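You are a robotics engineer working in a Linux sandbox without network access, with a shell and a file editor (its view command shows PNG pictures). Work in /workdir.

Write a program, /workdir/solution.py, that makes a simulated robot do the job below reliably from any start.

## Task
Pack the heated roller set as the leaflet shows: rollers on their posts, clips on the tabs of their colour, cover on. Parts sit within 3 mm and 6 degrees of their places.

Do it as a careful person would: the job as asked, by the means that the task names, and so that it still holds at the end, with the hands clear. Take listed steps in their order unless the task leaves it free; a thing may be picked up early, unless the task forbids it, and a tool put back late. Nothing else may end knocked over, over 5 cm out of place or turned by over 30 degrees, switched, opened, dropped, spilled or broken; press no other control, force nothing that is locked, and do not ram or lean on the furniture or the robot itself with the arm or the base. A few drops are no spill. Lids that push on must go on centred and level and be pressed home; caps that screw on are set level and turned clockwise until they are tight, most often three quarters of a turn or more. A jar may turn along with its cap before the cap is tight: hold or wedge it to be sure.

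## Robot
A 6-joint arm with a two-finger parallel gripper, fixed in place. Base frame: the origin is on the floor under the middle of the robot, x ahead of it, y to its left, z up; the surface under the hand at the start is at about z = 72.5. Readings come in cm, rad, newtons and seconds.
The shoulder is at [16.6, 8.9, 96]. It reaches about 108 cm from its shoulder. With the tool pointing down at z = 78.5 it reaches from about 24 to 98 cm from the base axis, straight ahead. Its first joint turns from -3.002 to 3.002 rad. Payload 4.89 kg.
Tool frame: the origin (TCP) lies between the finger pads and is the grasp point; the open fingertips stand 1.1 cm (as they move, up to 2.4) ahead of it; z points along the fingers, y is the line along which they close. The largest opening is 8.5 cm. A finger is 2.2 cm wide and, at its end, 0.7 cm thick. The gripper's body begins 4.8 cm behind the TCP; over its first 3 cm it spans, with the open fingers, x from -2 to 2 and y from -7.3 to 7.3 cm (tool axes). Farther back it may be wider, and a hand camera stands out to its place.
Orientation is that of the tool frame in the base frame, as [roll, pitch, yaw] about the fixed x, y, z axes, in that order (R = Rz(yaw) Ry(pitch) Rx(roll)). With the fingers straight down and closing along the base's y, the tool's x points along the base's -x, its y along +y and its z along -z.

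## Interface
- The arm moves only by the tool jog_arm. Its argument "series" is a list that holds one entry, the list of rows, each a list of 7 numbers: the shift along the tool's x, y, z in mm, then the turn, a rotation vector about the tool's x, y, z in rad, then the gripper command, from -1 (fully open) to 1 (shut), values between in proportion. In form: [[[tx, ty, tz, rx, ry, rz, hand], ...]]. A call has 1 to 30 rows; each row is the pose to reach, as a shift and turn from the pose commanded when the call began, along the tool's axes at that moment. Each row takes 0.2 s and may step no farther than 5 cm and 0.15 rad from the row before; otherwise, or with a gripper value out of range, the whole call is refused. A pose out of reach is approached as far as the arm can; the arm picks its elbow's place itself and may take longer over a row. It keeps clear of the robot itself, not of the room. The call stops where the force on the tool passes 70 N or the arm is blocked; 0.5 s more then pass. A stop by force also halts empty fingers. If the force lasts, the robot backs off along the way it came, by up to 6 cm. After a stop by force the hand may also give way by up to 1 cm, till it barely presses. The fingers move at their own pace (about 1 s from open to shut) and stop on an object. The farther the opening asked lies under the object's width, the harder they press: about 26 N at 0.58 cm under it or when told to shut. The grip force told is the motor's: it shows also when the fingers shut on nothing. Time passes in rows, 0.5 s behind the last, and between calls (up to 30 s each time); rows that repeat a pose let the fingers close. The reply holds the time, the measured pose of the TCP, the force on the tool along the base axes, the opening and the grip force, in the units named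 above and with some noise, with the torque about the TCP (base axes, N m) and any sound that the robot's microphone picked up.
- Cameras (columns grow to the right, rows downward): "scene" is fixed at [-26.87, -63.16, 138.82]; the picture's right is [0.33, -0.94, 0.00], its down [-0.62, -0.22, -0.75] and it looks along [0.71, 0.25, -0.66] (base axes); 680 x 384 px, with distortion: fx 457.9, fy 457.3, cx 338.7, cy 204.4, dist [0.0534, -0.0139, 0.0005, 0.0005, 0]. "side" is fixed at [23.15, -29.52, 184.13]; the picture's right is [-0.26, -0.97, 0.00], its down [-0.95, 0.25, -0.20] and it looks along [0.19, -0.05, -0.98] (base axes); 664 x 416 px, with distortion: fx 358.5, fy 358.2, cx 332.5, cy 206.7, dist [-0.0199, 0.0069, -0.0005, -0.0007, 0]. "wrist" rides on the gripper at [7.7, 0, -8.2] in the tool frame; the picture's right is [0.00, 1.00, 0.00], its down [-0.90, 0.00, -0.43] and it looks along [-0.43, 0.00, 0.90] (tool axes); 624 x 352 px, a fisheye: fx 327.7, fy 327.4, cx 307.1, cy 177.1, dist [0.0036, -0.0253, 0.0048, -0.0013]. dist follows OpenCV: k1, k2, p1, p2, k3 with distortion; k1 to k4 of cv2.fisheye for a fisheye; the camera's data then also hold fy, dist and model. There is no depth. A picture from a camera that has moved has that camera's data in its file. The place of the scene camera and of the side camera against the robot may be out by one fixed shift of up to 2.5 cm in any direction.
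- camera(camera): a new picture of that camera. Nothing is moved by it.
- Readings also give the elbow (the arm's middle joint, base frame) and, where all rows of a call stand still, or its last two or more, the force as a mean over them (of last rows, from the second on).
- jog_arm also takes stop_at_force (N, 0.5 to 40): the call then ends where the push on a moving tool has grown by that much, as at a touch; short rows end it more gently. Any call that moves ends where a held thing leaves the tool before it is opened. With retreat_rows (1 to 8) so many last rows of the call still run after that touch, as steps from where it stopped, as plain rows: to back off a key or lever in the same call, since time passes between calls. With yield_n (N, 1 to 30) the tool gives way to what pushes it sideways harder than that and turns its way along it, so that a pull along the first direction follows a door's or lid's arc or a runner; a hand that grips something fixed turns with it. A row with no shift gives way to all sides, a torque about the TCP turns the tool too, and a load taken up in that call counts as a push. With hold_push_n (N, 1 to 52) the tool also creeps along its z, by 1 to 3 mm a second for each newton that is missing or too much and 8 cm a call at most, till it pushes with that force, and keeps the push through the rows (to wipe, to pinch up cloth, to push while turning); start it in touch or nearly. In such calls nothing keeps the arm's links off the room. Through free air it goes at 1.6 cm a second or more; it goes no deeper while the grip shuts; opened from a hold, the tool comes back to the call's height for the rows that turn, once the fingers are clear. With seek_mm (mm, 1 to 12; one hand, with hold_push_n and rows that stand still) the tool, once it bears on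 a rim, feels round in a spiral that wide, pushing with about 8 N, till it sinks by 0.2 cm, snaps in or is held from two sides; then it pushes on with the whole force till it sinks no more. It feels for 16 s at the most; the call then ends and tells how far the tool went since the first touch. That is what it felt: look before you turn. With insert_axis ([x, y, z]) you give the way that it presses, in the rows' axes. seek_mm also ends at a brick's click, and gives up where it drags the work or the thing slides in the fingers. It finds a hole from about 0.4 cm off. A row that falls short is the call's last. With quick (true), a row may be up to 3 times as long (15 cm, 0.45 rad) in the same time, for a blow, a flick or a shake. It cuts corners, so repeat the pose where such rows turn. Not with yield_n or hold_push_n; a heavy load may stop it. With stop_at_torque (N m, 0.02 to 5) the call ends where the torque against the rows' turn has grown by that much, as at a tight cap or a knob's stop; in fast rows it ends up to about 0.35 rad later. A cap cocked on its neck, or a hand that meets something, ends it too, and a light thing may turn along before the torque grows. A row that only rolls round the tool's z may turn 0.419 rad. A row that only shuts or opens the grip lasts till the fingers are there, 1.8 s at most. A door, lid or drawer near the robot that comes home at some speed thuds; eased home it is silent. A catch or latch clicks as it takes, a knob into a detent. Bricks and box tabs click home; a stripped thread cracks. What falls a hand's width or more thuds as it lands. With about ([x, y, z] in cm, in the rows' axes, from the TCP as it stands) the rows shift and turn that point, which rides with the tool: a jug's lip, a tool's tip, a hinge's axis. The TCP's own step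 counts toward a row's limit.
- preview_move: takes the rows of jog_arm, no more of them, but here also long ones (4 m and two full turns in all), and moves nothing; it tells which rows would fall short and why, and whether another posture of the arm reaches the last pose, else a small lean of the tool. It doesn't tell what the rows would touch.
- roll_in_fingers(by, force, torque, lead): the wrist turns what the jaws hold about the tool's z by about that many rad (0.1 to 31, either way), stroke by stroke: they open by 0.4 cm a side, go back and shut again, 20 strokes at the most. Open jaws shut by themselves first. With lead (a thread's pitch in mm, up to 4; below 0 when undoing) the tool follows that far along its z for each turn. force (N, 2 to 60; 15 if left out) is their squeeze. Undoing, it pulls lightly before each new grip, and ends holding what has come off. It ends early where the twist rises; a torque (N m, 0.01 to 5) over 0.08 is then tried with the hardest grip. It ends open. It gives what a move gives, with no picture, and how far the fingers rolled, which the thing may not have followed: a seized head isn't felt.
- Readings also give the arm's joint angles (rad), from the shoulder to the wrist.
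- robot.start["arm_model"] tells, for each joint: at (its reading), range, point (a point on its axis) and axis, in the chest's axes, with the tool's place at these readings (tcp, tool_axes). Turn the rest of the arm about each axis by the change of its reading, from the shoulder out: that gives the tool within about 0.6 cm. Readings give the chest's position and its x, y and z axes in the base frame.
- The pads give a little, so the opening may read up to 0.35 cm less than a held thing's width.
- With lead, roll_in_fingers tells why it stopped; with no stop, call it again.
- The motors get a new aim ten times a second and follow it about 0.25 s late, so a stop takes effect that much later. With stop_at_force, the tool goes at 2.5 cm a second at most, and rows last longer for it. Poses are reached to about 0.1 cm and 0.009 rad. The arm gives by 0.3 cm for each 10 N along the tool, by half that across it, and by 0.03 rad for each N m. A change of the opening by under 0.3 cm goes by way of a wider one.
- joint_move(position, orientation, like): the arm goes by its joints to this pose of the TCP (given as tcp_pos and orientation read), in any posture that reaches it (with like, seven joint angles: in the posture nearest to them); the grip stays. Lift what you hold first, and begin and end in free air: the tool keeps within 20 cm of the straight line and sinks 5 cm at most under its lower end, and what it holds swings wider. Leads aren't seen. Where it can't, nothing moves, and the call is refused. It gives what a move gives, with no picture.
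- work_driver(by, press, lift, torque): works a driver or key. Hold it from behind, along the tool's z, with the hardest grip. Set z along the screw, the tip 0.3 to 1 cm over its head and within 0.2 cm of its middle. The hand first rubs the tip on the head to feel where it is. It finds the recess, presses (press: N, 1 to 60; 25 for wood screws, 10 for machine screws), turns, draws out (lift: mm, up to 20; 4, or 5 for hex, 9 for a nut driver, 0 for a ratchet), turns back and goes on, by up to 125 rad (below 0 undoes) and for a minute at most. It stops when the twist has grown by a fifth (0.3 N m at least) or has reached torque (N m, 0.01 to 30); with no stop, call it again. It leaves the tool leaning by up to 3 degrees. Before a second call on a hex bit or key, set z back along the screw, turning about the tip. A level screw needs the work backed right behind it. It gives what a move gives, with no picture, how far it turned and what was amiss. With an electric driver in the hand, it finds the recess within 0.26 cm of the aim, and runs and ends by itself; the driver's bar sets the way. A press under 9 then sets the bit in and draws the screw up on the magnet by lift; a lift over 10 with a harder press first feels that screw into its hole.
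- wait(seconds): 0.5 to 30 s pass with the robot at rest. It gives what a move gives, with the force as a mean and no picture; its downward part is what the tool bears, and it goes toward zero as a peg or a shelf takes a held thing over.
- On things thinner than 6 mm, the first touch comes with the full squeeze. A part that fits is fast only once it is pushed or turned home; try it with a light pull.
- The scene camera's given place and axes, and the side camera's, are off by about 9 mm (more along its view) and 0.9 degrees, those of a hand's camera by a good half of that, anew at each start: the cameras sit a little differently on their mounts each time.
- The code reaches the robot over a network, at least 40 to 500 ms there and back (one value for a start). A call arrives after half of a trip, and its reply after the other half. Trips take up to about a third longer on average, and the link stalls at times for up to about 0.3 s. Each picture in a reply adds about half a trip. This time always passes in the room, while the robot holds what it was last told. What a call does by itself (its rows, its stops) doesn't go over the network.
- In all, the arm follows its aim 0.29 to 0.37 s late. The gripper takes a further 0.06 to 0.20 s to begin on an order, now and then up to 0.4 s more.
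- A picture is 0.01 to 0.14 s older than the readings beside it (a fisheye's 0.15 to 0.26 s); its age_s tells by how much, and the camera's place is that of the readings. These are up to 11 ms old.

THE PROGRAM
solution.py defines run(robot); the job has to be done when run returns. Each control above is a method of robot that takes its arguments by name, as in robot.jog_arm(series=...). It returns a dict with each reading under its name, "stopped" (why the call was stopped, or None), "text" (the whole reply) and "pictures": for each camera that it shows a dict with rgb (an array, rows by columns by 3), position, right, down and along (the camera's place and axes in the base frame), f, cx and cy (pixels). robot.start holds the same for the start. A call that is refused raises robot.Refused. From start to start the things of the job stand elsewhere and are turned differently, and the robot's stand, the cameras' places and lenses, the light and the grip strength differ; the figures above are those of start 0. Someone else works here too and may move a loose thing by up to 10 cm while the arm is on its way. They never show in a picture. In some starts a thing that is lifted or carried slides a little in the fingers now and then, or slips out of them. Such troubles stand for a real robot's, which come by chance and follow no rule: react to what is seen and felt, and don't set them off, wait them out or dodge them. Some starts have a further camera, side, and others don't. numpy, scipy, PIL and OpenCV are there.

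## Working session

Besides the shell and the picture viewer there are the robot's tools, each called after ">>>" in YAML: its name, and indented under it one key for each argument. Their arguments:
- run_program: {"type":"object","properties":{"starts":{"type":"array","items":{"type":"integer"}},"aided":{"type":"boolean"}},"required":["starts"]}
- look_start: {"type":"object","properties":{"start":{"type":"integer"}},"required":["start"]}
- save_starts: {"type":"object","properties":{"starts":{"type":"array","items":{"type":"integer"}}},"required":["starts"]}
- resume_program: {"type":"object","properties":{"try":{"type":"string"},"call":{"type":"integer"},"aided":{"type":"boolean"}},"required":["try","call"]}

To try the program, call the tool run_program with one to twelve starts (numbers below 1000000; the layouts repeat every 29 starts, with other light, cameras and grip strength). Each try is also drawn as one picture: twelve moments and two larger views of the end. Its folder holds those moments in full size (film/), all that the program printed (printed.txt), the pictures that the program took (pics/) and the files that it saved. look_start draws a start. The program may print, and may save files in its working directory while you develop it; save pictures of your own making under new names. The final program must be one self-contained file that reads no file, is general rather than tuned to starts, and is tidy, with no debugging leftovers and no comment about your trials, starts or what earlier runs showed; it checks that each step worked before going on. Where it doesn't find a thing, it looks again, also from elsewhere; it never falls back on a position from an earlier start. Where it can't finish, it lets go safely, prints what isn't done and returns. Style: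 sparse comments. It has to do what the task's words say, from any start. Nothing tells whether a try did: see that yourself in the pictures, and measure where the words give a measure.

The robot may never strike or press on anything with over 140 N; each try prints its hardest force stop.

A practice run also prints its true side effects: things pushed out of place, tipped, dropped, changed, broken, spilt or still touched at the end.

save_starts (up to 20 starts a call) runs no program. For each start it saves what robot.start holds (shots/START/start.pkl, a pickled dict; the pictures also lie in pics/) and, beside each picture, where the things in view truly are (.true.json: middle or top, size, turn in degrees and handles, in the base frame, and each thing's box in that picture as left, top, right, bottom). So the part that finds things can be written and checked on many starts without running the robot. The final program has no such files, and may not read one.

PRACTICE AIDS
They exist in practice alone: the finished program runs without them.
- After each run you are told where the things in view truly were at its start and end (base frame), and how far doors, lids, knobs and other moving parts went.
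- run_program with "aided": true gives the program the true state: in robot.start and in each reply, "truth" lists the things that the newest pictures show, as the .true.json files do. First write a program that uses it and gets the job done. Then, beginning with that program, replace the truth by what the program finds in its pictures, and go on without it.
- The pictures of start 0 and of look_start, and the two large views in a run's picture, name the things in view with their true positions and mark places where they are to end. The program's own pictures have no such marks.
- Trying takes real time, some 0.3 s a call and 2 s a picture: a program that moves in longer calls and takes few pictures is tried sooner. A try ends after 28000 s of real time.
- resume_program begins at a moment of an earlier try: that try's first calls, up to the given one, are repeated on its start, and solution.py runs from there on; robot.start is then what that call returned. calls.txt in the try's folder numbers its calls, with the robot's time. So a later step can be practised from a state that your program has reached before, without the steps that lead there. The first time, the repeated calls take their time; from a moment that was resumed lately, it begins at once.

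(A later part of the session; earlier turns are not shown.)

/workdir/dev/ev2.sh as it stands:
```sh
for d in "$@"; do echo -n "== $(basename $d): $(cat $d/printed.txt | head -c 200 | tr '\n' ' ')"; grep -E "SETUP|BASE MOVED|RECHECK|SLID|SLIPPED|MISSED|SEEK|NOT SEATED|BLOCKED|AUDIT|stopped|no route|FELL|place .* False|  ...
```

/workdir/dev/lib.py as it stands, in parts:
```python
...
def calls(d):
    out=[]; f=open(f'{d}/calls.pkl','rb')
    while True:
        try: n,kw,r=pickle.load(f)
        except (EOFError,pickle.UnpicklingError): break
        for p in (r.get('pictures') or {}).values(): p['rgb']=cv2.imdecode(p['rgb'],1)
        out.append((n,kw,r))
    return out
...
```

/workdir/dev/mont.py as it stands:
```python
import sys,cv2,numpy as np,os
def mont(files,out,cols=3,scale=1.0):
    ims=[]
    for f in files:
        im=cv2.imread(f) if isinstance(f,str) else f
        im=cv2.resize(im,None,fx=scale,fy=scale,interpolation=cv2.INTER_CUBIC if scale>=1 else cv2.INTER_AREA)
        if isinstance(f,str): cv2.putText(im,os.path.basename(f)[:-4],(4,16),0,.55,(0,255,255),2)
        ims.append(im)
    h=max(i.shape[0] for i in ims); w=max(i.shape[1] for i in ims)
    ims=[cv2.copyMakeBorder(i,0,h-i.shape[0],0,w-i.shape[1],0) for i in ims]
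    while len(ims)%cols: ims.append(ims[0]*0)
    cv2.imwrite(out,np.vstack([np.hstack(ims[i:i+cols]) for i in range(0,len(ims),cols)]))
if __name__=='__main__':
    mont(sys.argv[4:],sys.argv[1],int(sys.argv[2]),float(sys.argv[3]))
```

>>> run_program:
  starts: [336,337,338,339,340,341,342,343,344,345,346,347]

```text
start 336: the program ran to its end; ended at 691 s after 271 calls; force stops 0; side effects: none; picture: runs/022_start336/film.png
truly, at the start (base frame, cm): large roller middle [59.5, -50.2, 75.5], turned -167.0 degrees; large roller middle [39.2, -64.6, 75.5], turned -175.0 degrees; large roller middle [26.7, -42.8, 75.5], turned -42.0 degrees; large roller middle [23.1, -61.6, 75.5], turned -108.0 degrees; medium roller middle [38.5, -28.9, 75.5], turned -179.0 degrees; medium roller middle [18.0, -53.0, 75.5], turned -156.0 degrees; medium roller middle [31.0, -48.8, 75.5], turned -86.0 degrees; medium roller middle [42.0, -71.2, 75.5], turned -139.0 degrees; small roller middle [18.7, -41.7, 75.5], turned -43.0 degrees; small roller middle [37.2, -57.8, 75.5], turned -17.0 degrees; small roller middle [41.3, -21.8, 75.5], turned -173.0 degrees; small roller middle [32.8, -39.7, 75.5], turned -6.0 degrees; roller clip middle [64.7, -3.0, 74.2], turned 158.0 degrees; roller clip middle [79.2, 1.2, 74.2], turned -87.0 degrees; roller clip middle [47.7, -19.4, 74.2], turned 138.0 degrees; roller clip middle [73.5, 6.4, 74.2], turned 146.0 degrees
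truly, at the end (base frame, cm): large roller middle [62.7, -35.1, 79.3], turned -152.0 degrees; large roller middle [54.8, -42.9, 79.3], turned 140.0 degrees; large roller middle [66.6, -31.1, 79.3], turned -31.0 degrees; large roller middle [58.7, -38.9, 79.3], turned -73.0 degrees; medium roller middle [62.6, -26.9, 79.3], turned -154.0 degrees; medium roller middle [54.7, -34.9, 79.3], turned -121.0 degrees; medium roller middle [58.6, -30.9, 79.3], turned -51.0 degrees; medium roller middle [50.6, -38.8, 79.3], turned -104.0 degrees; small roller middle [58.8, -23.2, 79.3], turned 11.0 degrees; small roller middle [46.8, -34.9, 79.3], turned -22.0 degrees; small roller middle [50.8, -31.0, 79.3], turned -168.0 degrees; small roller middle [54.8, -27.1, 79.3], turned 29.0 degrees; roller clip middle [53.0, -47.1, 78.0], turned 45.0 degrees; roller clip middle [50.9, -45.0, 78.0], turned -135.0 degrees; roller clip middle [46.8, -41.0, 78.0], turned 45.0 degrees; roller clip middle [48.9, -43.0, 78.0], turned 45.0 degrees

start 337: the program ran to its end; ended at 632 s after 238 calls; force stops 0; side effects: none; picture: runs/022_start337/film.png
truly, at the start (base frame, cm): large roller middle [25.7, -58.0, 75.5], turned 126.0 degrees; large roller middle [19.0, -66.0, 75.5], turned 44.0 degrees; large roller middle [44.8, -55.2, 75.5], turned 179.0 degrees; large roller middle [51.4, -58.7, 75.5], turned -146.0 degrees; medium roller middle [65.0, -71.8, 75.5], turned -118.0 degrees; medium roller middle [64.8, -60.3, 75.5], turned 98.0 degrees; medium roller middle [29.5, -70.8, 75.5], turned 51.0 degrees; medium roller middle [36.0, -78.8, 75.5], turned 156.0 degrees; small roller middle [56.7, -64.2, 75.5], turned -28.0 degrees; small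 roller middle [71.5, -55.4, 75.5], turned -146.0 degrees; small roller middle [56.8, -87.2, 75.5], turned 97.0 degrees; small roller middle [51.3, -74.5, 75.5], turned 18.0 degrees; roller clip middle [91.8, 1.2, 74.2], turned -55.0 degrees; roller clip middle [81.8, -1.5, 74.2], turned -29.0 degrees; roller clip middle [63.3, -15.1, 74.2], turned 150.0 degrees; roller clip middle [67.9, -16.8, 74.2], turned 105.0 degrees
truly, at the end (base frame, cm): large roller middle [65.8, -46.1, 79.3], turned 171.0 degrees; large roller middle [61.8, -50.0, 79.3], turned 18.0 degrees; large roller middle [69.9, -42.1, 79.3], turned -136.0 degrees; large roller middle [73.8, -38.2, 79.3], turned -141.0 degrees; medium roller middle [69.6, -33.9, 79.3], turned -102.0 degrees; medium roller middle [65.7, -38.0, 79.3], turned 103.0 degrees; medium roller middle [61.7, -41.9, 79.3], turned 86.0 degrees; medium roller middle [57.7, -45.9, 79.3], turned -179.0 degrees; small roller middle [54.0, -42.0, 79.3], turned -63.0 degrees; small roller middle [61.9, -34.1, 79.3], turned -121.0 degrees; small roller middle [65.8, -30.1, 79.3], turned 132.0 degrees; small roller middle [57.9, -38.2, 79.3], turned 42.0 degrees; roller clip middle [60.0, -54.1, 78.0], turned -135.0 degrees; roller clip middle [58.0, -52.1, 78.0], turned -135.0 degrees; roller clip middle [53.9, -48.0, 78.0], turned 45.0 degrees; roller clip middle [56.0, -50.0, 78.0], turned 45.0 degrees

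start 338: the program ran to its end; ended at 571 s after 251 calls; force stops 0; side effects: none; picture: runs/022_start338/film.png
truly, at the start (base frame, cm): large roller middle [46.4, -41.1, 75.5], turned -36.0 degrees; large roller middle [36.1, -17.8, 75.5], turned -103.0 degrees; large roller middle [33.0, -35.5, 75.5], turned -61.0 degrees; large roller middle [65.3, -31.3, 75.5], turned 134.0 degrees; medium roller middle [52.0, 6.5, 75.5], turned -110.0 degrees; medium roller middle [40.3, -11.4, 75.5], turned -78.0 degrees; medium roller middle [45.4, -27.5, 75.5], turned -71.0 degrees; medium roller middle [52.2, -25.2, 75.5], turned 31.0 degrees; small roller middle [55.6, -59.8, 75.5], turned -143.0 degrees; small roller middle [62.2, 4.9, 75.5], turned -117.0 degrees; small roller middle [30.4, -43.8, 75.5], turned -107.0 degrees; small roller middle [39.2, -33.6, 75.5], turned 149.0 degrees; roller clip middle [67.3, 11.1, 74.2], turned 43.0 degrees; roller clip middle [87.0, 27.0, 74.2], turned -44.0 degrees; roller clip middle [52.1, -0.2, 74.2], turned 111.0 degrees; roller clip middle [92.8, 33.4, 74.2], turned -175.0 degrees
truly, at the end (base frame, cm): large roller middle [65.4, -18.2, 79.3], turned 50.0 degrees; large roller middle [73.4, -10.2, 79.3], turned -17.0 degrees; large roller middle [77.3, -6.3, 79.3], turned -10.0 degrees; large roller middle [69.4, -14.3, 79.3], turned 159.0 degrees; medium roller middle [61.3, -14.0, 79.3], turned -155.0 degrees; medium roller middle [65.3, -10.0, 79.3], turned -53.0 degrees; medium roller middle [73.2, -2.2, 79.3], turned -46.0 degrees; medium roller middle [69.2, -6.2, 79.3], turned 56.0 degrees; small roller middle [69.3, 1.6, 79.3], turned -88.0 degrees; small roller middle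 [65.4, -2.4, 79.3], turned -122.0 degrees; small roller middle [57.5, -10.2, 79.3], turned -62.0 degrees; small roller middle [61.4, -6.3, 79.3], turned -176.0 degrees; roller clip middle [61.5, -20.3, 78.0], turned 45.0 degrees; roller clip middle [63.5, -22.2, 78.0], turned -135.0 degrees; roller clip middle [59.6, -18.3, 78.0], turned 45.0 degrees; roller clip middle [57.5, -16.2, 78.0], turned -136.0 degrees

start 339: the program ran to its end; ended at 739 s after 284 calls; force stops 0; side effects: none; picture: runs/022_start339/film.png
truly, at the start (base frame, cm): large roller middle [27.3, -73.1, 75.5], turned 178.0 degrees; large roller middle [34.1, -82.1, 75.5], turned -164.0 degrees; large roller middle [42.3, -96.7, 75.5], turned 4.0 degrees; large roller middle [34.9, -93.1, 75.5], turned 7.0 degrees; medium roller middle [47.7, -75.5, 75.5], turned -140.0 degrees; medium roller middle [32.9, -65.5, 75.5], turned 71.0 degrees; medium roller middle [40.0, -64.8, 75.5], turned 142.0 degrees; medium roller middle [8.8, -73.8, 75.5], turned -61.0 degrees; small roller middle [22.5, -91.1, 75.5], turned -31.0 degrees; small roller middle [46.5, -80.9, 75.5], turned -96.0 degrees; small roller middle [25.5, -63.6, 75.5], turned -163.0 degrees; small roller middle [19.6, -84.0, 75.5], turned 94.0 degrees; roller clip middle [50.4, -39.9, 74.2], turned 71.0 degrees; roller clip middle [65.6, -30.4, 74.2], turned 133.0 degrees; roller clip middle [42.6, -50.4, 74.2], turned 73.0 degrees; roller clip middle [79.2, -9.2, 74.2], turned 74.0 degrees
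truly, at the end (base frame, cm): large roller middle [54.7, -64.2, 79.3], turned 153.0 degrees; large roller middle [66.6, -52.3, 79.3], turned -128.0 degrees; large roller middle [62.7, -56.2, 79.3], turned -20.0 degrees; large roller middle [58.7, -60.1, 79.3], turned -42.0 degrees; medium roller middle [54.7, -56.0, 79.3], turned -124.0 degrees; medium roller middle [58.5, -52.1, 79.3], turned 76.0 degrees; medium roller middle [62.6, -48.1, 79.3], turned 163.0 degrees; medium roller middle [50.8, -60.0, 79.3], turned -27.0 degrees; small roller middle [54.8, -48.2, 79.3], turned 4.0 degrees; small roller middle [50.8, -52.2, 79.3], turned -81.0 degrees; small roller middle [58.8, -44.3, 79.3], turned -175.0 degrees; small roller middle [46.9, -56.2, 79.3], turned 99.0 degrees; roller clip middle [50.9, -66.2, 78.0], turned 45.0 degrees; roller clip middle [52.9, -68.3, 78.0], turned 45.0 degrees; roller clip middle [46.9, -62.2, 78.0], turned 45.0 degrees; roller clip middle [48.9, -64.2, 78.0], turned 45.0 degrees

start 340: the program ran to its end; ended at 603 s after 245 calls; force stops 0; side effects: none; picture: runs/022_start340/film.png
truly, at the start (base frame, cm): large roller middle [41.9, -62.2, 75.5], turned -170.0 degrees; large roller middle [46.2, -76.9, 75.5], turned 71.0 degrees; large roller middle [25.0, -72.5, 75.5], turned -159.0 degrees; large roller middle [53.0, -69.2, 75.5], turned -26.0 degrees; medium roller middle [30.5, -58.4, 75.5], turned -132.0 degrees; medium roller middle [24.9, -45.5, 75.5], turned -74.0 degrees; medium roller middle [37.8, -54.6, 75.5], turned 170.0 degrees; medium roller middle [38.6, -69.4, 75.5], turned -59.0 degrees; small roller middle [24.7, -61.8, 75.5], turned 60.0 degrees; small roller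 middle [50.0, -28.1, 75.5], turned -36.0 degrees; small roller middle [28.5, -52.6, 75.5], turned -92.0 degrees; small roller middle [18.3, -74.8, 75.5], turned 89.0 degrees; roller clip middle [79.6, -11.2, 74.2], turned -175.0 degrees; roller clip middle [81.5, -5.9, 74.2], turned 102.0 degrees; roller clip middle [33.9, -34.2, 74.2], turned 138.0 degrees; roller clip middle [75.7, 2.3, 74.2], turned 162.0 degrees
truly, at the end (base frame, cm): large roller middle [63.1, -41.7, 79.3], turned -155.0 degrees; large roller middle [55.3, -49.6, 79.3], turned 86.0 degrees; large roller middle [51.3, -53.6, 79.3], turned -135.0 degrees; large roller middle [59.2, -45.6, 79.3], turned -41.0 degrees; medium roller middle [55.0, -41.5, 79.3], turned -97.0 degrees; medium roller middle [51.2, -45.5, 79.3], turned -49.0 degrees; medium roller middle [59.0, -37.5, 79.3], turned -155.0 degrees; medium roller middle [47.2, -49.5, 79.3], turned -44.0 degrees; small roller middle [43.3, -45.7, 79.3], turned 46.0 degrees; small roller middle [51.3, -37.7, 79.3], turned -31.0 degrees; small roller middle [47.3, -41.6, 79.3], turned -68.0 degrees; small roller middle [55.3, -33.7, 79.3], turned 145.0 degrees; roller clip middle [47.4, -55.6, 78.0], turned -135.0 degrees; roller clip middle [49.5, -57.6, 78.0], turned 45.0 degrees; roller clip middle [43.3, -51.5, 78.0], turned -135.0 degrees; roller clip middle [45.4, -53.6, 78.0], turned 45.0 degrees

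start 341: the program ran to its end; ended at 620 s after 228 calls; force stops 0; side effects: none; picture: runs/022_start341/film.png
truly, at the start (base frame, cm): large roller middle [29.3, -67.8, 75.5], turned 20.0 degrees; large roller middle [30.4, -47.3, 75.5], turned 151.0 degrees; large roller middle [35.2, -78.0, 75.5], turned 129.0 degrees; large roller middle [52.7, -62.5, 75.5], turned -48.0 degrees; medium roller middle [26.9, -80.1, 75.5], turned 110.0 degrees; medium roller middle [45.4, -59.3, 75.5], turned -123.0 degrees; medium roller middle [58.7, -71.2, 75.5], turned 119.0 degrees; medium roller middle [40.4, -37.4, 75.5], turned 8.0 degrees; small roller middle [56.1, -66.1, 75.5], turned 19.0 degrees; small roller middle [40.5, -64.0, 75.5], turned -103.0 degrees; small roller middle [48.3, -73.0, 75.5], turned -131.0 degrees; small roller middle [42.4, -89.2, 75.5], turned -158.0 degrees; roller clip middle [63.0, -22.5, 74.2], turned 115.0 degrees; roller clip middle [93.8, -5.8, 74.2], turned -178.0 degrees; roller clip middle [82.3, -4.9, 74.2], turned 164.0 degrees; roller clip middle [51.0, -32.3, 74.2], turned 111.0 degrees
truly, at the end (base frame, cm): large roller middle [58.3, -53.5, 79.3], turned -14.0 degrees; large roller middle [62.2, -49.5, 79.3], turned 168.0 degrees; large roller middle [66.2, -45.6, 79.3], turned 164.0 degrees; large roller middle [70.1, -41.6, 79.3], turned -33.0 degrees; medium roller middle [58.2, -45.4, 79.3], turned 145.0 degrees; medium roller middle [62.1, -41.5, 79.3], turned -98.0 degrees; medium roller middle [66.0, -37.6, 79.3], turned 140.0 degrees; medium roller middle [54.2, -49.4, 79.3], turned 13.0 degrees; small roller middle [58.3, -37.7, 79.3], turned 33.0 degrees; small roller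 middle [50.3, -45.6, 79.3], turned -68.0 degrees; small roller middle [54.4, -41.6, 79.3], turned -117.0 degrees; small roller middle [62.2, -33.7, 79.3], turned -133.0 degrees; roller clip middle [56.5, -57.6, 78.0], turned 45.0 degrees; roller clip middle [54.3, -55.6, 78.0], turned -135.0 degrees; roller clip middle [50.3, -51.5, 78.0], turned 45.0 degrees; roller clip middle [52.3, -53.5, 78.0], turned 45.0 degrees

start 342: the program ran to its end; ended at 580 s after 238 calls; force stops 0; side effects: none; picture: runs/022_start342/film.png
truly, at the start (base frame, cm): large roller middle [14.1, -64.9, 75.5], turned 156.0 degrees; large roller middle [58.1, -64.9, 75.5], turned 29.0 degrees; large roller middle [24.9, -58.0, 75.5], turned -54.0 degrees; large roller middle [36.0, -40.3, 75.5], turned 36.0 degrees; medium roller middle [30.3, -64.0, 75.5], turned -145.0 degrees; medium roller middle [33.8, -51.1, 75.5], turned 15.0 degrees; medium roller middle [20.2, -67.6, 75.5], turned 30.0 degrees; medium roller middle [30.3, -37.6, 75.5], turned 28.0 degrees; small roller middle [43.3, -67.2, 75.5], turned -16.0 degrees; small roller middle [18.9, -51.7, 75.5], turned -90.0 degrees; small roller middle [41.5, -58.6, 75.5], turned -83.0 degrees; small roller middle [42.8, -88.5, 75.5], turned 133.0 degrees; roller clip middle [63.4, -8.6, 74.2], turned 157.0 degrees; roller clip middle [70.0, -1.7, 74.2], turned 5.0 degrees; roller clip middle [60.2, -23.9, 74.2], turned 89.0 degrees; roller clip middle [38.8, -35.5, 74.2], turned -159.0 degrees
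truly, at the end (base frame, cm): large roller middle [63.3, -41.6, 79.3], turned -169.0 degrees; large roller middle [55.3, -49.5, 79.3], turned 33.0 degrees; large roller middle [51.3, -53.4, 79.3], turned -90.0 degrees; large roller middle [59.2, -45.5, 79.3], turned 71.0 degrees; medium roller middle [47.2, -49.2, 79.3], turned -100.0 degrees; medium roller middle [59.1, -37.4, 79.3], turned 50.0 degrees; medium roller middle [55.2, -41.4, 79.3], turned 64.0 degrees; medium roller middle [51.2, -45.4, 79.3], turned 44.0 degrees; small roller middle [43.4, -45.4, 79.3], turned -40.0 degrees; small roller middle [47.4, -41.5, 79.3], turned -54.0 degrees; small roller middle [51.4, -37.6, 79.3], turned -58.0 degrees; small roller middle [55.3, -33.5, 79.3], turned 159.0 degrees; roller clip middle [47.4, -55.4, 78.0], turned 45.0 degrees; roller clip middle [49.4, -57.5, 78.0], turned 45.0 degrees; roller clip middle [45.4, -53.4, 78.0], turned 45.0 degrees; roller clip middle [43.4, -51.4, 78.0], turned -135.0 degrees

start 343: the program ran to its end; ended at 618 s after 249 calls; force stops 0; side effects: none; picture: runs/022_start343/film.png
truly, at the start (base frame, cm): large roller middle [15.0, -62.0, 75.5], turned 156.0 degrees; large roller middle [64.9, -51.1, 75.5], turned -75.0 degrees; large roller middle [32.6, -47.7, 75.5], turned 86.0 degrees; large roller middle [16.5, -53.0, 75.5], turned 177.0 degrees; medium roller middle [57.5, -20.6, 75.5], turned 133.0 degrees; medium roller middle [38.9, -53.2, 75.5], turned 31.0 degrees; medium roller middle [59.8, -61.0, 75.5], turned 74.0 degrees; medium roller middle [25.9, -49.9, 75.5], turned -14.0 degrees; small roller middle [32.6, -61.2, 75.5], turned 73.0 degrees; small roller middle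 [45.6, -60.5, 75.5], turned 130.0 degrees; small roller middle [18.1, -66.2, 75.5], turned -126.0 degrees; small roller middle [33.6, -73.2, 75.5], turned -142.0 degrees; roller clip middle [37.5, -37.6, 74.2], turned 57.0 degrees; roller clip middle [87.7, -2.5, 74.2], turned -3.0 degrees; roller clip middle [40.9, -28.3, 74.2], turned 79.0 degrees; roller clip middle [49.0, -17.2, 74.2], turned -71.0 degrees
truly, at the end (base frame, cm): large roller middle [62.6, -42.0, 79.3], turned -159.0 degrees; large roller middle [58.7, -46.0, 79.3], turned -110.0 degrees; large roller middle [66.6, -38.1, 79.3], turned 102.0 degrees; large roller middle [54.8, -49.9, 79.3], turned 152.0 degrees; medium roller middle [62.5, -34.1, 79.3], turned 109.0 degrees; medium roller middle [58.5, -38.0, 79.3], turned 57.0 degrees; medium roller middle [54.6, -42.0, 79.3], turned 79.0 degrees; medium roller middle [50.6, -45.9, 79.3], turned 30.0 degrees; small roller middle [54.8, -34.2, 79.3], turned 97.0 degrees; small roller middle [58.7, -30.2, 79.3], turned 154.0 degrees; small roller middle [46.8, -42.1, 79.3], turned -71.0 degrees; small roller middle [50.9, -38.1, 79.3], turned -121.0 degrees; roller clip middle [52.8, -54.0, 78.0], turned 45.0 degrees; roller clip middle [50.9, -52.1, 78.0], turned -135.0 degrees; roller clip middle [48.9, -50.1, 78.0], turned 45.0 degrees; roller clip middle [46.7, -48.0, 78.0], turned -135.0 degrees

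start 344: the program ran to its end; ended at 598 s after 234 calls; force stops 0; side effects: none; picture: runs/022_start344/film.png
truly, at the start (base frame, cm): large roller middle [55.5, -69.6, 75.5], turned -143.0 degrees; large roller middle [41.5, -74.8, 75.5], turned -66.0 degrees; large roller middle [34.9, -90.5, 75.5], turned -31.0 degrees; large roller middle [49.0, -79.4, 75.5], turned -27.0 degrees; medium roller middle [21.0, -70.8, 75.5], turned -23.0 degrees; medium roller middle [38.7, -67.0, 75.5], turned -65.0 degrees; medium roller middle [37.9, -79.6, 75.5], turned 17.0 degrees; medium roller middle [12.7, -73.7, 75.5], turned 13.0 degrees; small roller middle [14.0, -82.4, 75.5], turned 67.0 degrees; small roller middle [61.0, -65.6, 75.5], turned -176.0 degrees; small roller middle [26.6, -60.0, 75.5], turned 146.0 degrees; small roller middle [31.1, -80.8, 75.5], turned -152.0 degrees; roller clip middle [52.6, -27.4, 74.2], turned -174.0 degrees; roller clip middle [60.2, -26.2, 74.2], turned 52.0 degrees; roller clip middle [34.8, -58.0, 74.2], turned -90.0 degrees; roller clip middle [83.4, -10.9, 74.2], turned -157.0 degrees
truly, at the end (base frame, cm): large roller middle [51.2, -60.6, 79.3], turned -129.0 degrees; large roller middle [55.2, -56.6, 79.3], turned -51.0 degrees; large roller middle [63.2, -48.8, 79.3], turned -15.0 degrees; large roller middle [59.2, -52.7, 79.3], turned -32.0 degrees; medium roller middle [51.1, -52.5, 79.3], turned 2.0 degrees; medium roller middle [55.1, -48.5, 79.3], turned -40.0 degrees; medium roller middle [59.1, -44.5, 79.3], turned 61.0 degrees; medium roller middle [47.2, -56.5, 79.3], turned 38.0 degrees; small roller middle [43.4, -52.7, 79.3], turned 52.0 degrees; small roller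 middle [55.2, -40.7, 79.3], turned -161.0 degrees; small roller middle [51.3, -44.8, 79.3], turned 171.0 degrees; small roller middle [47.3, -48.7, 79.3], turned -127.0 degrees; roller clip middle [47.3, -62.6, 78.0], turned -135.0 degrees; roller clip middle [49.5, -64.7, 78.0], turned 45.0 degrees; roller clip middle [43.3, -58.6, 78.0], turned -135.0 degrees; roller clip middle [45.3, -60.6, 78.0], turned -135.0 degrees

start 345: the program ran to its end; ended at 525 s after 230 calls; force stops 0; side effects: none; picture: runs/022_start345/film.png
truly, at the start (base frame, cm): large roller middle [18.3, -51.3, 75.5], turned 148.0 degrees; large roller middle [24.6, -54.9, 75.5], turned -30.0 degrees; large roller middle [11.4, -57.6, 75.5], turned 74.0 degrees; large roller middle [37.1, -72.7, 75.5], turned 110.0 degrees; medium roller middle [34.8, -29.4, 75.5], turned 116.0 degrees; medium roller middle [4.4, -61.1, 75.5], turned 156.0 degrees; medium roller middle [22.4, -82.8, 75.5], turned -21.0 degrees; medium roller middle [23.2, -47.5, 75.5], turned -147.0 degrees; small roller middle [34.7, -61.7, 75.5], turned 100.0 degrees; small roller middle [33.6, -68.4, 75.5], turned 165.0 degrees; small roller middle [6.3, -76.2, 75.5], turned -90.0 degrees; small roller middle [29.8, -58.8, 75.5], turned 98.0 degrees; roller clip middle [60.9, -47.5, 74.2], turned 60.0 degrees; roller clip middle [49.6, -12.7, 74.2], turned 61.0 degrees; roller clip middle [25.5, -36.8, 74.2], turned 159.0 degrees; roller clip middle [51.5, -26.9, 74.2], turned -51.0 degrees
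truly, at the end (base frame, cm): large roller middle [56.1, -41.6, 79.3], turned -167.0 degrees; large roller middle [52.2, -45.7, 79.3], turned 15.0 degrees; large roller middle [48.2, -49.6, 79.3], turned 108.0 degrees; large roller middle [44.2, -53.5, 79.3], turned 55.0 degrees; medium roller middle [48.0, -41.5, 79.3], turned 121.0 degrees; medium roller middle [44.0, -45.5, 79.3], turned -159.0 degrees; medium roller middle [40.2, -49.4, 79.3], turned 5.0 degrees; medium roller middle [52.0, -37.5, 79.3], turned -102.0 degrees; small roller middle [48.1, -33.7, 79.3], turned 125.0 degrees; small roller middle [36.3, -45.6, 79.3], turned 140.0 degrees; small roller middle [40.3, -41.7, 79.3], turned -55.0 degrees; small roller middle [44.3, -37.7, 79.3], turned 114.0 degrees; roller clip middle [40.3, -55.6, 78.0], turned 45.0 degrees; roller clip middle [42.3, -57.6, 78.0], turned 45.0 degrees; roller clip middle [38.3, -53.6, 78.0], turned -136.0 degrees; roller clip middle [36.3, -51.5, 78.0], turned -135.0 degrees

start 346: the program ran to its end; ended at 615 s after 232 calls; force stops 0; side effects: none; picture: runs/022_start346/film.png
truly, at the start (base frame, cm): large roller middle [38.2, -80.9, 75.5], turned -45.0 degrees; large roller middle [14.8, -82.9, 75.5], turned 75.0 degrees; large roller middle [24.3, -57.4, 75.5], turned -78.0 degrees; large roller middle [17.0, -62.6, 75.5], turned -33.0 degrees; medium roller middle [31.8, -73.4, 75.5], turned 178.0 degrees; medium roller middle [17.0, -77.3, 75.5], turned -52.0 degrees; medium roller middle [40.0, -65.5, 75.5], turned 78.0 degrees; medium roller middle [30.0, -63.0, 75.5], turned 157.0 degrees; small roller middle [46.4, -92.8, 75.5], turned 3.0 degrees; small roller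 middle [39.5, -40.9, 75.5], turned -150.0 degrees; small roller middle [29.4, -49.5, 75.5], turned 77.0 degrees; small roller middle [58.7, -65.9, 75.5], turned -116.0 degrees; roller clip middle [52.9, -29.0, 74.2], turned -159.0 degrees; roller clip middle [58.3, -31.5, 74.2], turned -157.0 degrees; roller clip middle [41.4, -36.3, 74.2], turned -58.0 degrees; roller clip middle [62.5, -23.6, 74.2], turned 88.0 degrees
truly, at the end (base frame, cm): large roller middle [51.2, -60.7, 79.3], turned -90.0 degrees; large roller middle [63.1, -48.7, 79.3], turned 110.0 degrees; large roller middle [59.2, -52.6, 79.3], turned -83.0 degrees; large roller middle [55.2, -56.7, 79.3], turned 2.0 degrees; medium roller middle [47.2, -56.4, 79.3], turned -177.0 degrees; medium roller middle [55.0, -48.6, 79.3], turned -17.0 degrees; medium roller middle [59.0, -44.6, 79.3], turned 103.0 degrees; medium roller middle [51.1, -52.5, 79.3], turned -178.0 degrees; small roller middle [55.2, -40.8, 79.3], turned -12.0 degrees; small roller middle [43.3, -52.7, 79.3], turned 175.0 degrees; small roller middle [47.2, -48.7, 79.3], turned 92.0 degrees; small roller middle [51.2, -44.8, 79.3], turned -111.0 degrees; roller clip middle [49.3, -64.6, 78.0], turned -135.0 degrees; roller clip middle [47.4, -62.6, 78.0], turned -135.0 degrees; roller clip middle [43.2, -58.5, 78.0], turned -135.0 degrees; roller clip middle [45.3, -60.6, 78.0], turned 45.0 degrees

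start 347: the program ran to its end; ended at 554 s after 229 calls; force stops 0; side effects: none; picture: runs/022_start347/film.png
truly, at the start (base frame, cm): large roller middle [2.7, -74.3, 75.5], turned -24.0 degrees; large roller middle [25.3, -59.1, 75.5], turned -98.0 degrees; large roller middle [15.4, -65.5, 75.5], turned -146.0 degrees; large roller middle [59.9, -58.6, 75.5], turned 79.0 degrees; medium roller middle [30.7, -35.9, 75.5], turned -98.0 degrees; medium roller middle [38.8, -74.0, 75.5], turned -27.0 degrees; medium roller middle [22.1, -48.6, 75.5], turned 148.0 degrees; medium roller middle [26.8, -44.7, 75.5], turned 30.0 degrees; small roller middle [8.1, -78.4, 75.5], turned -122.0 degrees; small roller middle [9.1, -59.9, 75.5], turned -132.0 degrees; small roller middle [51.8, -64.7, 75.5], turned -172.0 degrees; small roller middle [41.9, -88.9, 75.5], turned 88.0 degrees; roller clip middle [66.0, -12.6, 74.2], turned 143.0 degrees; roller clip middle [60.6, -17.4, 74.2], turned 30.0 degrees; roller clip middle [32.8, -45.3, 74.2], turned 15.0 degrees; roller clip middle [46.6, -28.7, 74.2], turned -125.0 degrees
truly, at the end (base frame, cm): large roller middle [56.1, -48.8, 79.3], turned 40.0 degrees; large roller middle [48.1, -56.6, 79.3], turned -69.0 degrees; large roller middle [44.2, -60.6, 79.3], turned 179.0 degrees; large roller middle [52.1, -52.7, 79.3], turned 74.0 degrees; medium roller middle [40.0, -56.5, 79.3], turned -163.0 degrees; medium roller middle [44.0, -52.6, 79.3], turned -12.0 degrees; medium roller middle [48.0, -48.7, 79.3], turned -177.0 degrees; medium roller middle [51.9, -44.6, 79.3], turned 55.0 degrees; small roller middle [40.2, -48.8, 79.3], turned -97.0 degrees; small roller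 middle [36.2, -52.6, 79.3], turned -96.0 degrees; small roller middle [44.2, -44.8, 79.3], turned -164.0 degrees; small roller middle [48.1, -40.8, 79.3], turned 103.0 degrees; roller clip middle [40.3, -62.7, 78.0], turned 45.0 degrees; roller clip middle [42.3, -64.7, 78.0], turned 44.0 degrees; roller clip middle [36.1, -58.5, 78.0], turned 45.0 degrees; roller clip middle [38.3, -60.6, 78.0], turned -135.0 degrees
```

```bash
cd /workdir; sh dev/ev2.sh runs/022_* | cut -c1-420
```

```text
== 022_start336: 78 place purple clip stage;131 SLID;233 it sank and bears again, or is held from two s;233 SEEK 0.58 ;238 it sank and bears again, or is held from two s;238 SEEK 0.95 ;239 place the cover stage;241 SLID;241 place the cover stage;
 sits the cover True False 1.0 [0.05 0.04] -0.5
== 022_start337: 25 MISSED ;27 lost teal clip ;
 sits the cover True False 1.0 [0.1  0.06] 0.1
== 022_start338: 25 MISSED ;27 lost teal clip ;94 SLID;94 place pink clip stage;116 SLID;
 sits the cover True False 1.0 [ 0.02 -0.02] -0.0
== 022_start339: 91 lost purple roller ;118 RECHECK 0.046168568689906375 ;132 RECHECK 0.030026690466701738 ;156 RECHECK 0.07149212783822319 ;182 SLID;192 RECHECK 0.04203925565673005 ;197 the held thing left the tool; the commanded po;197 SLIPPED teal roller ;239 place teal roller stage;265 the held thing left the tool; the commanded po;265 SLIPPED the cover ;
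 sits the cover True False 1.0 [ 0.08 -0.03] -0.1
== 022_start340: 107 RECHECK 0.060359029609521254 ;171 RECHECK 0.04649342539219724 ;196 the held thing left the tool; the commanded po;196 SLIPPED teal roller ;
 sits the cover True False 1.0 [0.13 0.08] 0.1
== 022_start341: 89 SLID;99 RECHECK 0.013799764788004395 ;165 SLID;
 sits the cover True False 1.0 [ 0.   -0.04] 0.1
== 022_start342: 109 RECHECK 0.020604364631342326 ;173 RECHECK 0.08756658407784719 ;187 RECHECK 0.09402268373356887 ;195 it sank and bears again, or is held from two s;195 SEEK 0.0 ;206 it sank and bears again, or is held from two s;206 SEEK -0.01 ;217 SEEK 0.02 ;
 sits the cover True False 1.0 [0.05 0.07] -0.5
== 022_start343: 68 place purple clip stage;90 place teal clip stage;
 sits the cover True False 1.0 [0.19 0.01] -0.2
== 022_start344: 129 RECHECK 0.041821762999879414 ;143 RECHECK 0.03363313978712725 ;177 RECHECK 0.06780427092158726 ;
 sits the cover True False 1.0 [-0.04  0.05] 0.4
== 022_start345: 106 RECHECK 0.05232934486385734 ;170 RECHECK 0.06260349742840708 ;
 sits the cover True False 1.0 [-0.06  0.  ] -0.3
== 022_start346: 108 RECHECK 0.04774241389445658 ;172 RECHECK 0.02982453935733935 ;
 sits the cover True False 1.0 [ 0.09 -0.03] -0.5
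== 022_start347: 25 MISSED ;27 lost purple clip ;182 RECHECK 0.06561160709153883 ;
 sits the cover True False 1.0 [0.16 0.01] 0.3
```

```bash
cd /workdir; awk '$1>=222' runs/022_start336/log.txt | cut -c1-170 | head -60; python - <<'EOF'
import sys; sys.path.insert(0,'/workdir/dev')
from lib import *
C=calls('/workdir/runs/022_start336')
for i in range(224,271):
    n,kw,r=C[i]
    if n!='camera': print(i,{k:v for k,v in kw.items() if k not in('series','insert_axis')},r['tcp_pos'],np.round(r['orientation'],3),r['contact_force'],r['gripper_width'],(r['stopped'] or '')[:60])
EOF
```

```text
223  571  720 sits a purple roller True True 1.0 [0.03 0.02] 0.0
223  571  720 sits a purple roller True True 1.0 [-0.01 -0.06] 0.0
223  571  720 sits a purple roller False False 0.84 [0. 0.] 0.0
225  574  723 sits a purple roller True True 1.0 [0.04 0.06] 0.0
225  574  723 sits a pink roller True True 1.0 [ 0.02 -0.02] 0.0
225  574  723 sits a pink roller True False 1.0 [0.06 0.04] 0.0
225  574  723 sits a pink roller True True 1.0 [-0.05  0.03] 0.0
225  574  723 sits a pink roller True True 1.0 [0.06 0.1 ] 0.0
225  574  723 sits a teal roller True True 1.0 [-0.03 -0.03] 0.0
225  574  723 sits a teal roller True True 1.0 [0.01 0.06] 0.0
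225  574  723 sits a teal roller True True 1.0 [-0.03  0.02] 0.0
225  574  723 sits a teal roller True True 1.0 [-0.01  0.11] 0.0
227  579  727 examine the cover 1.019 [ 85.6  -19.58  72.61] [0. 0. 1.] 1
227  579  727 grasp the cover 0.0 [ 85.6  -19.58  83.12] [ 0.  0. -1.] 3.0
229  584  730 closed 1.58 [-0.07  0.02  0.01]
229  584  730 place the cover True 0.9 [ 55.55 -34.25  86.13] [-0. -0. -1.]
231  590  736 grip the cover 0.872 0.872 [ 0.    0.   -0.07] [0. 0. 0.]
232  596  743 lower 0.6 [0.06 0.02] True [-0.2, 0.0, -3.0] 1.58
233  604  761   stopped: stopped in row 3: it sank and bears again, or is held from two sides; the commanded pose is now the measured one []
233  604  761 SEEK 0.58 [-0.16 -0.06] stopped in row 3: it sank and bears again, or is held from two sides; the commanded pose is now the measured one
234  606  763 place the cover True 8.7 [ 55.55 -34.25  86.13] [-0. -0. -1.]
236  608  767 grip the cover 0.845 0.894 [-0.    0.   -0.63] [0. 0. 0.]
237  614  776 lower 0.95 [ 0.   -0.05] True [0.0, -0.1, -1.9] 1.58
238  621  811   stopped: stopped in row 3: it sank and bears again, or is held from two sides; the commanded pose is now the measured one []
238  621  811 SEEK 0.95 [-0.07 -0.15] stopped in row 3: it sank and bears again, or is held from two sides; the commanded pose is now the measured one
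239  623  815 place the cover False 2.7 [ 31.54 -64.24  83.13] [-0. -0. -1.]
241  627  824 grip the cover 0.903 0.975 [-0.    0.   -0.91] [0. 0. 0.]
241  627  824 SLID
241  627  825 place the cover False 1.0 [ 31.54 -64.23  84.04] [-0. -0. -1.]
243  630  830 grip the cover 0.975 0.975 [-0.  0. -0.] [0. 0. 0.]
244  636  837 lower 0.04 [-0.09 -0.04] True [-0.3, -0.1, -1.8] 1.58
249  645  849 base [0.01 0.05] 0.07 [13 14 15 57]
249  645  849 sits a purple clip True False 1.0 [0.03 0.04] 1.7
249  645  849 sits a purple clip True False 0.95 [-0.04 -0.02] 7.2
249  645  849 sits a pink clip True False 1.0 [0.13 0.04] -0.0
249  645  849 sits a pink clip True False 1.0 [ 0.14 -0.02] -5.2
249  645  849 sits a teal clip True False 1.0 [ 0.04 -0.08] 0.5
249  645  849 sits a teal clip True False 1.0 [ 0.07 -0.04] -5.8
249  645  849 sits a purple roller True True 1.0 [0.01 0.04] 0.0
249  645  849 sits a purple roller False False 0.0 [0. 0.] 0.0
251  649  854 sits a purple roller True True 1.0 [0.03 0.02] 0.0
251  649  854 sits a purple roller True True 1.0 [-0.03 -0.03] 0.0
251  649  854 sits a purple roller False False 0.91 [0. 0.] 0.0
253  652  859 sits a purple roller True True 1.0 [0.07 0.04] 0.0
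253  652  859 sits a pink roller True True 1.0 [0.02 0.  ] 0.0
253  652  859 sits a pink roller True True 1.0 [0.05 0.06] 0.0
253  652  859 sits a pink roller True True 1.0 [-0.08  0.04] 0.0
253  652  859 sits a pink roller True True 1.0 [0.05 0.11] 0.0
253  652  859 sits a teal roller True True 1.0 [-0.02 -0.  ] 0.0
253  652  859 sits a teal roller True True 1.0 [-0.01  0.07] 0.0
253  652  859 sits a teal roller True True 1.0 [-0.04  0.03] 0.0
253  652  859 sits a teal roller True True 1.0 [-0.03  0.12] 0.0
255  655  864 base [0.03 0.05] 0.11 [14 13 14 57]
255  655  864 sits a purple clip True False 1.0 [0.01 0.01] 2.3
255  655  864 sits a purple clip True False 0.96 [-0.02 -0.05] 5.0
255  655  864 sits a pink clip True False 1.0 [0.15 0.01] 0.2
255  655  864 sits a pink clip True False 1.0 [ 0.12 -0.06] -3.7
255  655  864 sits a teal clip True False 1.0 [ 0.03 -0.11] 0.6
255  655  864 sits a teal clip True False 1.0 [ 0.09 -0.03] -2.6
255  655  864 sits a purple roller True True 1.0 [0.03 0.04] 0.0
224 {} [63.1, -35.89, 88.9] [-3.14 -0.18  2.35] [-0.3, 0.8, -0.2] 8.47 
226 {} [85.56, -19.57, 87.04] [3.14 0.01 2.57] [-0.7, 0.2, -0.7] 2.91 
228 {'stop_at_force': 5} [85.54, -19.56, 83.13] [3.14 0.01 2.57] [0.2, 0.2, 0.7] 2.91 
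229 {} [85.54, -19.56, 83.13] [3.14 0.01 2.57] [0.6, -0.2, 0.1] 1.58 
230 {} [53.4, -32.06, 95.16] [3.14 0.01 0.79] [-0.6, -0.4, -2.5] 1.58 
232 {'stop_at_force': 9} [55.61, -34.23, 86.73] [3.14 0.01 0.79] [-0.2, 0.0, -3.0] 1.58 stopped in row 27: the force on the tool changed by as much 
233 {'hold_push_n': 10, 'seek_mm': 4} [55.39, -34.31, 86.71] [-3.14 -0.01  0.78] [0.7, 0.7, -2.7] 1.58 stopped in row 3: it sank and bears again, or is held from t
234 {} [55.49, -34.21, 95.11] [-3.14  0.    0.78] [0.2, 0.3, -2.4] 1.58 
235 {} [53.46, -32.12, 95.17] [-3.14  0.    0.78] [0.3, -0.4, -3.0] 1.58 
237 {'stop_at_force': 9} [55.55, -34.3, 87.08] [-3.14  0.    0.78] [0.0, -0.1, -1.9] 1.58 stopped in row 25: the force on the tool changed by as much 
238 {'hold_push_n': 10, 'seek_mm': 4} [55.48, -34.4, 87.08] [3.14 0.   0.79] [0.5, 1.4, -1.6] 1.58 stopped in row 3: it sank and bears again, or is held from t
239 {} [55.52, -34.25, 95.12] [-3.14  0.01  0.79] [-0.8, -0.2, -3.1] 1.58 
240 {} [31.65, -64.19, 91.23] [3.14 0.   1.04] [0.3, -0.8, -2.2] 1.58 
242 {} [31.56, -64.21, 92.26] [3.14 0.   1.04] [1.6, -1.1, -2.7] 1.58 
244 {'stop_at_force': 4} [31.45, -64.27, 84.08] [-3.14  0.01  1.05] [-0.3, -0.1, -1.8] 1.58 stopped in row 20: the force on the tool changed by as much 
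245 {} [31.45, -64.28, 84.09] [-3.14  0.01  1.05] [-0.9, 1.0, -0.3] 2.57 
246 {} [31.48, -64.31, 90.49] [-3.14  0.01  1.05] [-0.2, -0.2, 0.2] 2.57 
248 {} [53.36, -36.87, 95.99] [ 3.14 -0.43  2.36] [0.3, 1.1, 0.0] 8.55 
250 {} [67.01, -31.91, 88.96] [-3.14 -0.17  2.36] [1.0, 0.4, -0.4] 8.55 
252 {} [63.08, -35.92, 88.87] [-3.14 -0.17  2.36] [-0.4, -0.9, -0.1] 8.55 
254 {} [53.22, -36.86, 95.9] [-3.14 -0.43  2.36] [0.7, 0.0, 0.9] 8.55 
256 {} [67.03, -31.98, 88.91] [ 3.14 -0.18  2.36] [0.0, 0.4, 0.5] 8.55 
258 {} [63.1, -35.84, 88.86] [ 3.14 -0.18  2.36] [-0.1, 0.1, -0.2] 8.55 
260 {} [31.4, -64.37, 87.04] [3.14 0.   1.05] [-0.3, 0.0, -0.2] 2.95 
262 {'stop_at_force': 5} [31.41, -64.45, 83.1] [3.14 0.   1.06] [-0.1, 0.3, 0.0] 2.95 
263 {} [31.41, -64.45, 83.11] [-3.14  0.    1.06] [0.1, -0.1, 0.8] 1.6 
264 {} [53.3, -32.21, 95.11] [-3.14  0.    0.79] [0.6, 0.2, -2.5] 1.6 
266 {'stop_at_force': 9} [55.57, -34.35, 86.12] [-3.14  0.    0.79] [0.7, 0.1, -3.1] 1.6 stopped in row 27: the force on the tool changed by as much 
267 {} [55.57, -34.36, 86.13] [-3.14  0.    0.79] [-0.1, -0.3, -2.2] 1.6 
268 {} [55.5, -34.27, 86.15] [-3.14  0.    0.79] [-0.7, 0.2, -0.3] 2.36 
269 {} [55.47, -34.13, 92.64] [-3.14  0.    0.79] [-0.4, 0.5, -0.1] 2.36 
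```

```bash
cd /workdir/dev; python clean.py; cmp ../solution.py solution_clean_020.py && echo identical
```

```text
never used {'run'}
lines 1704 long []
identical
```

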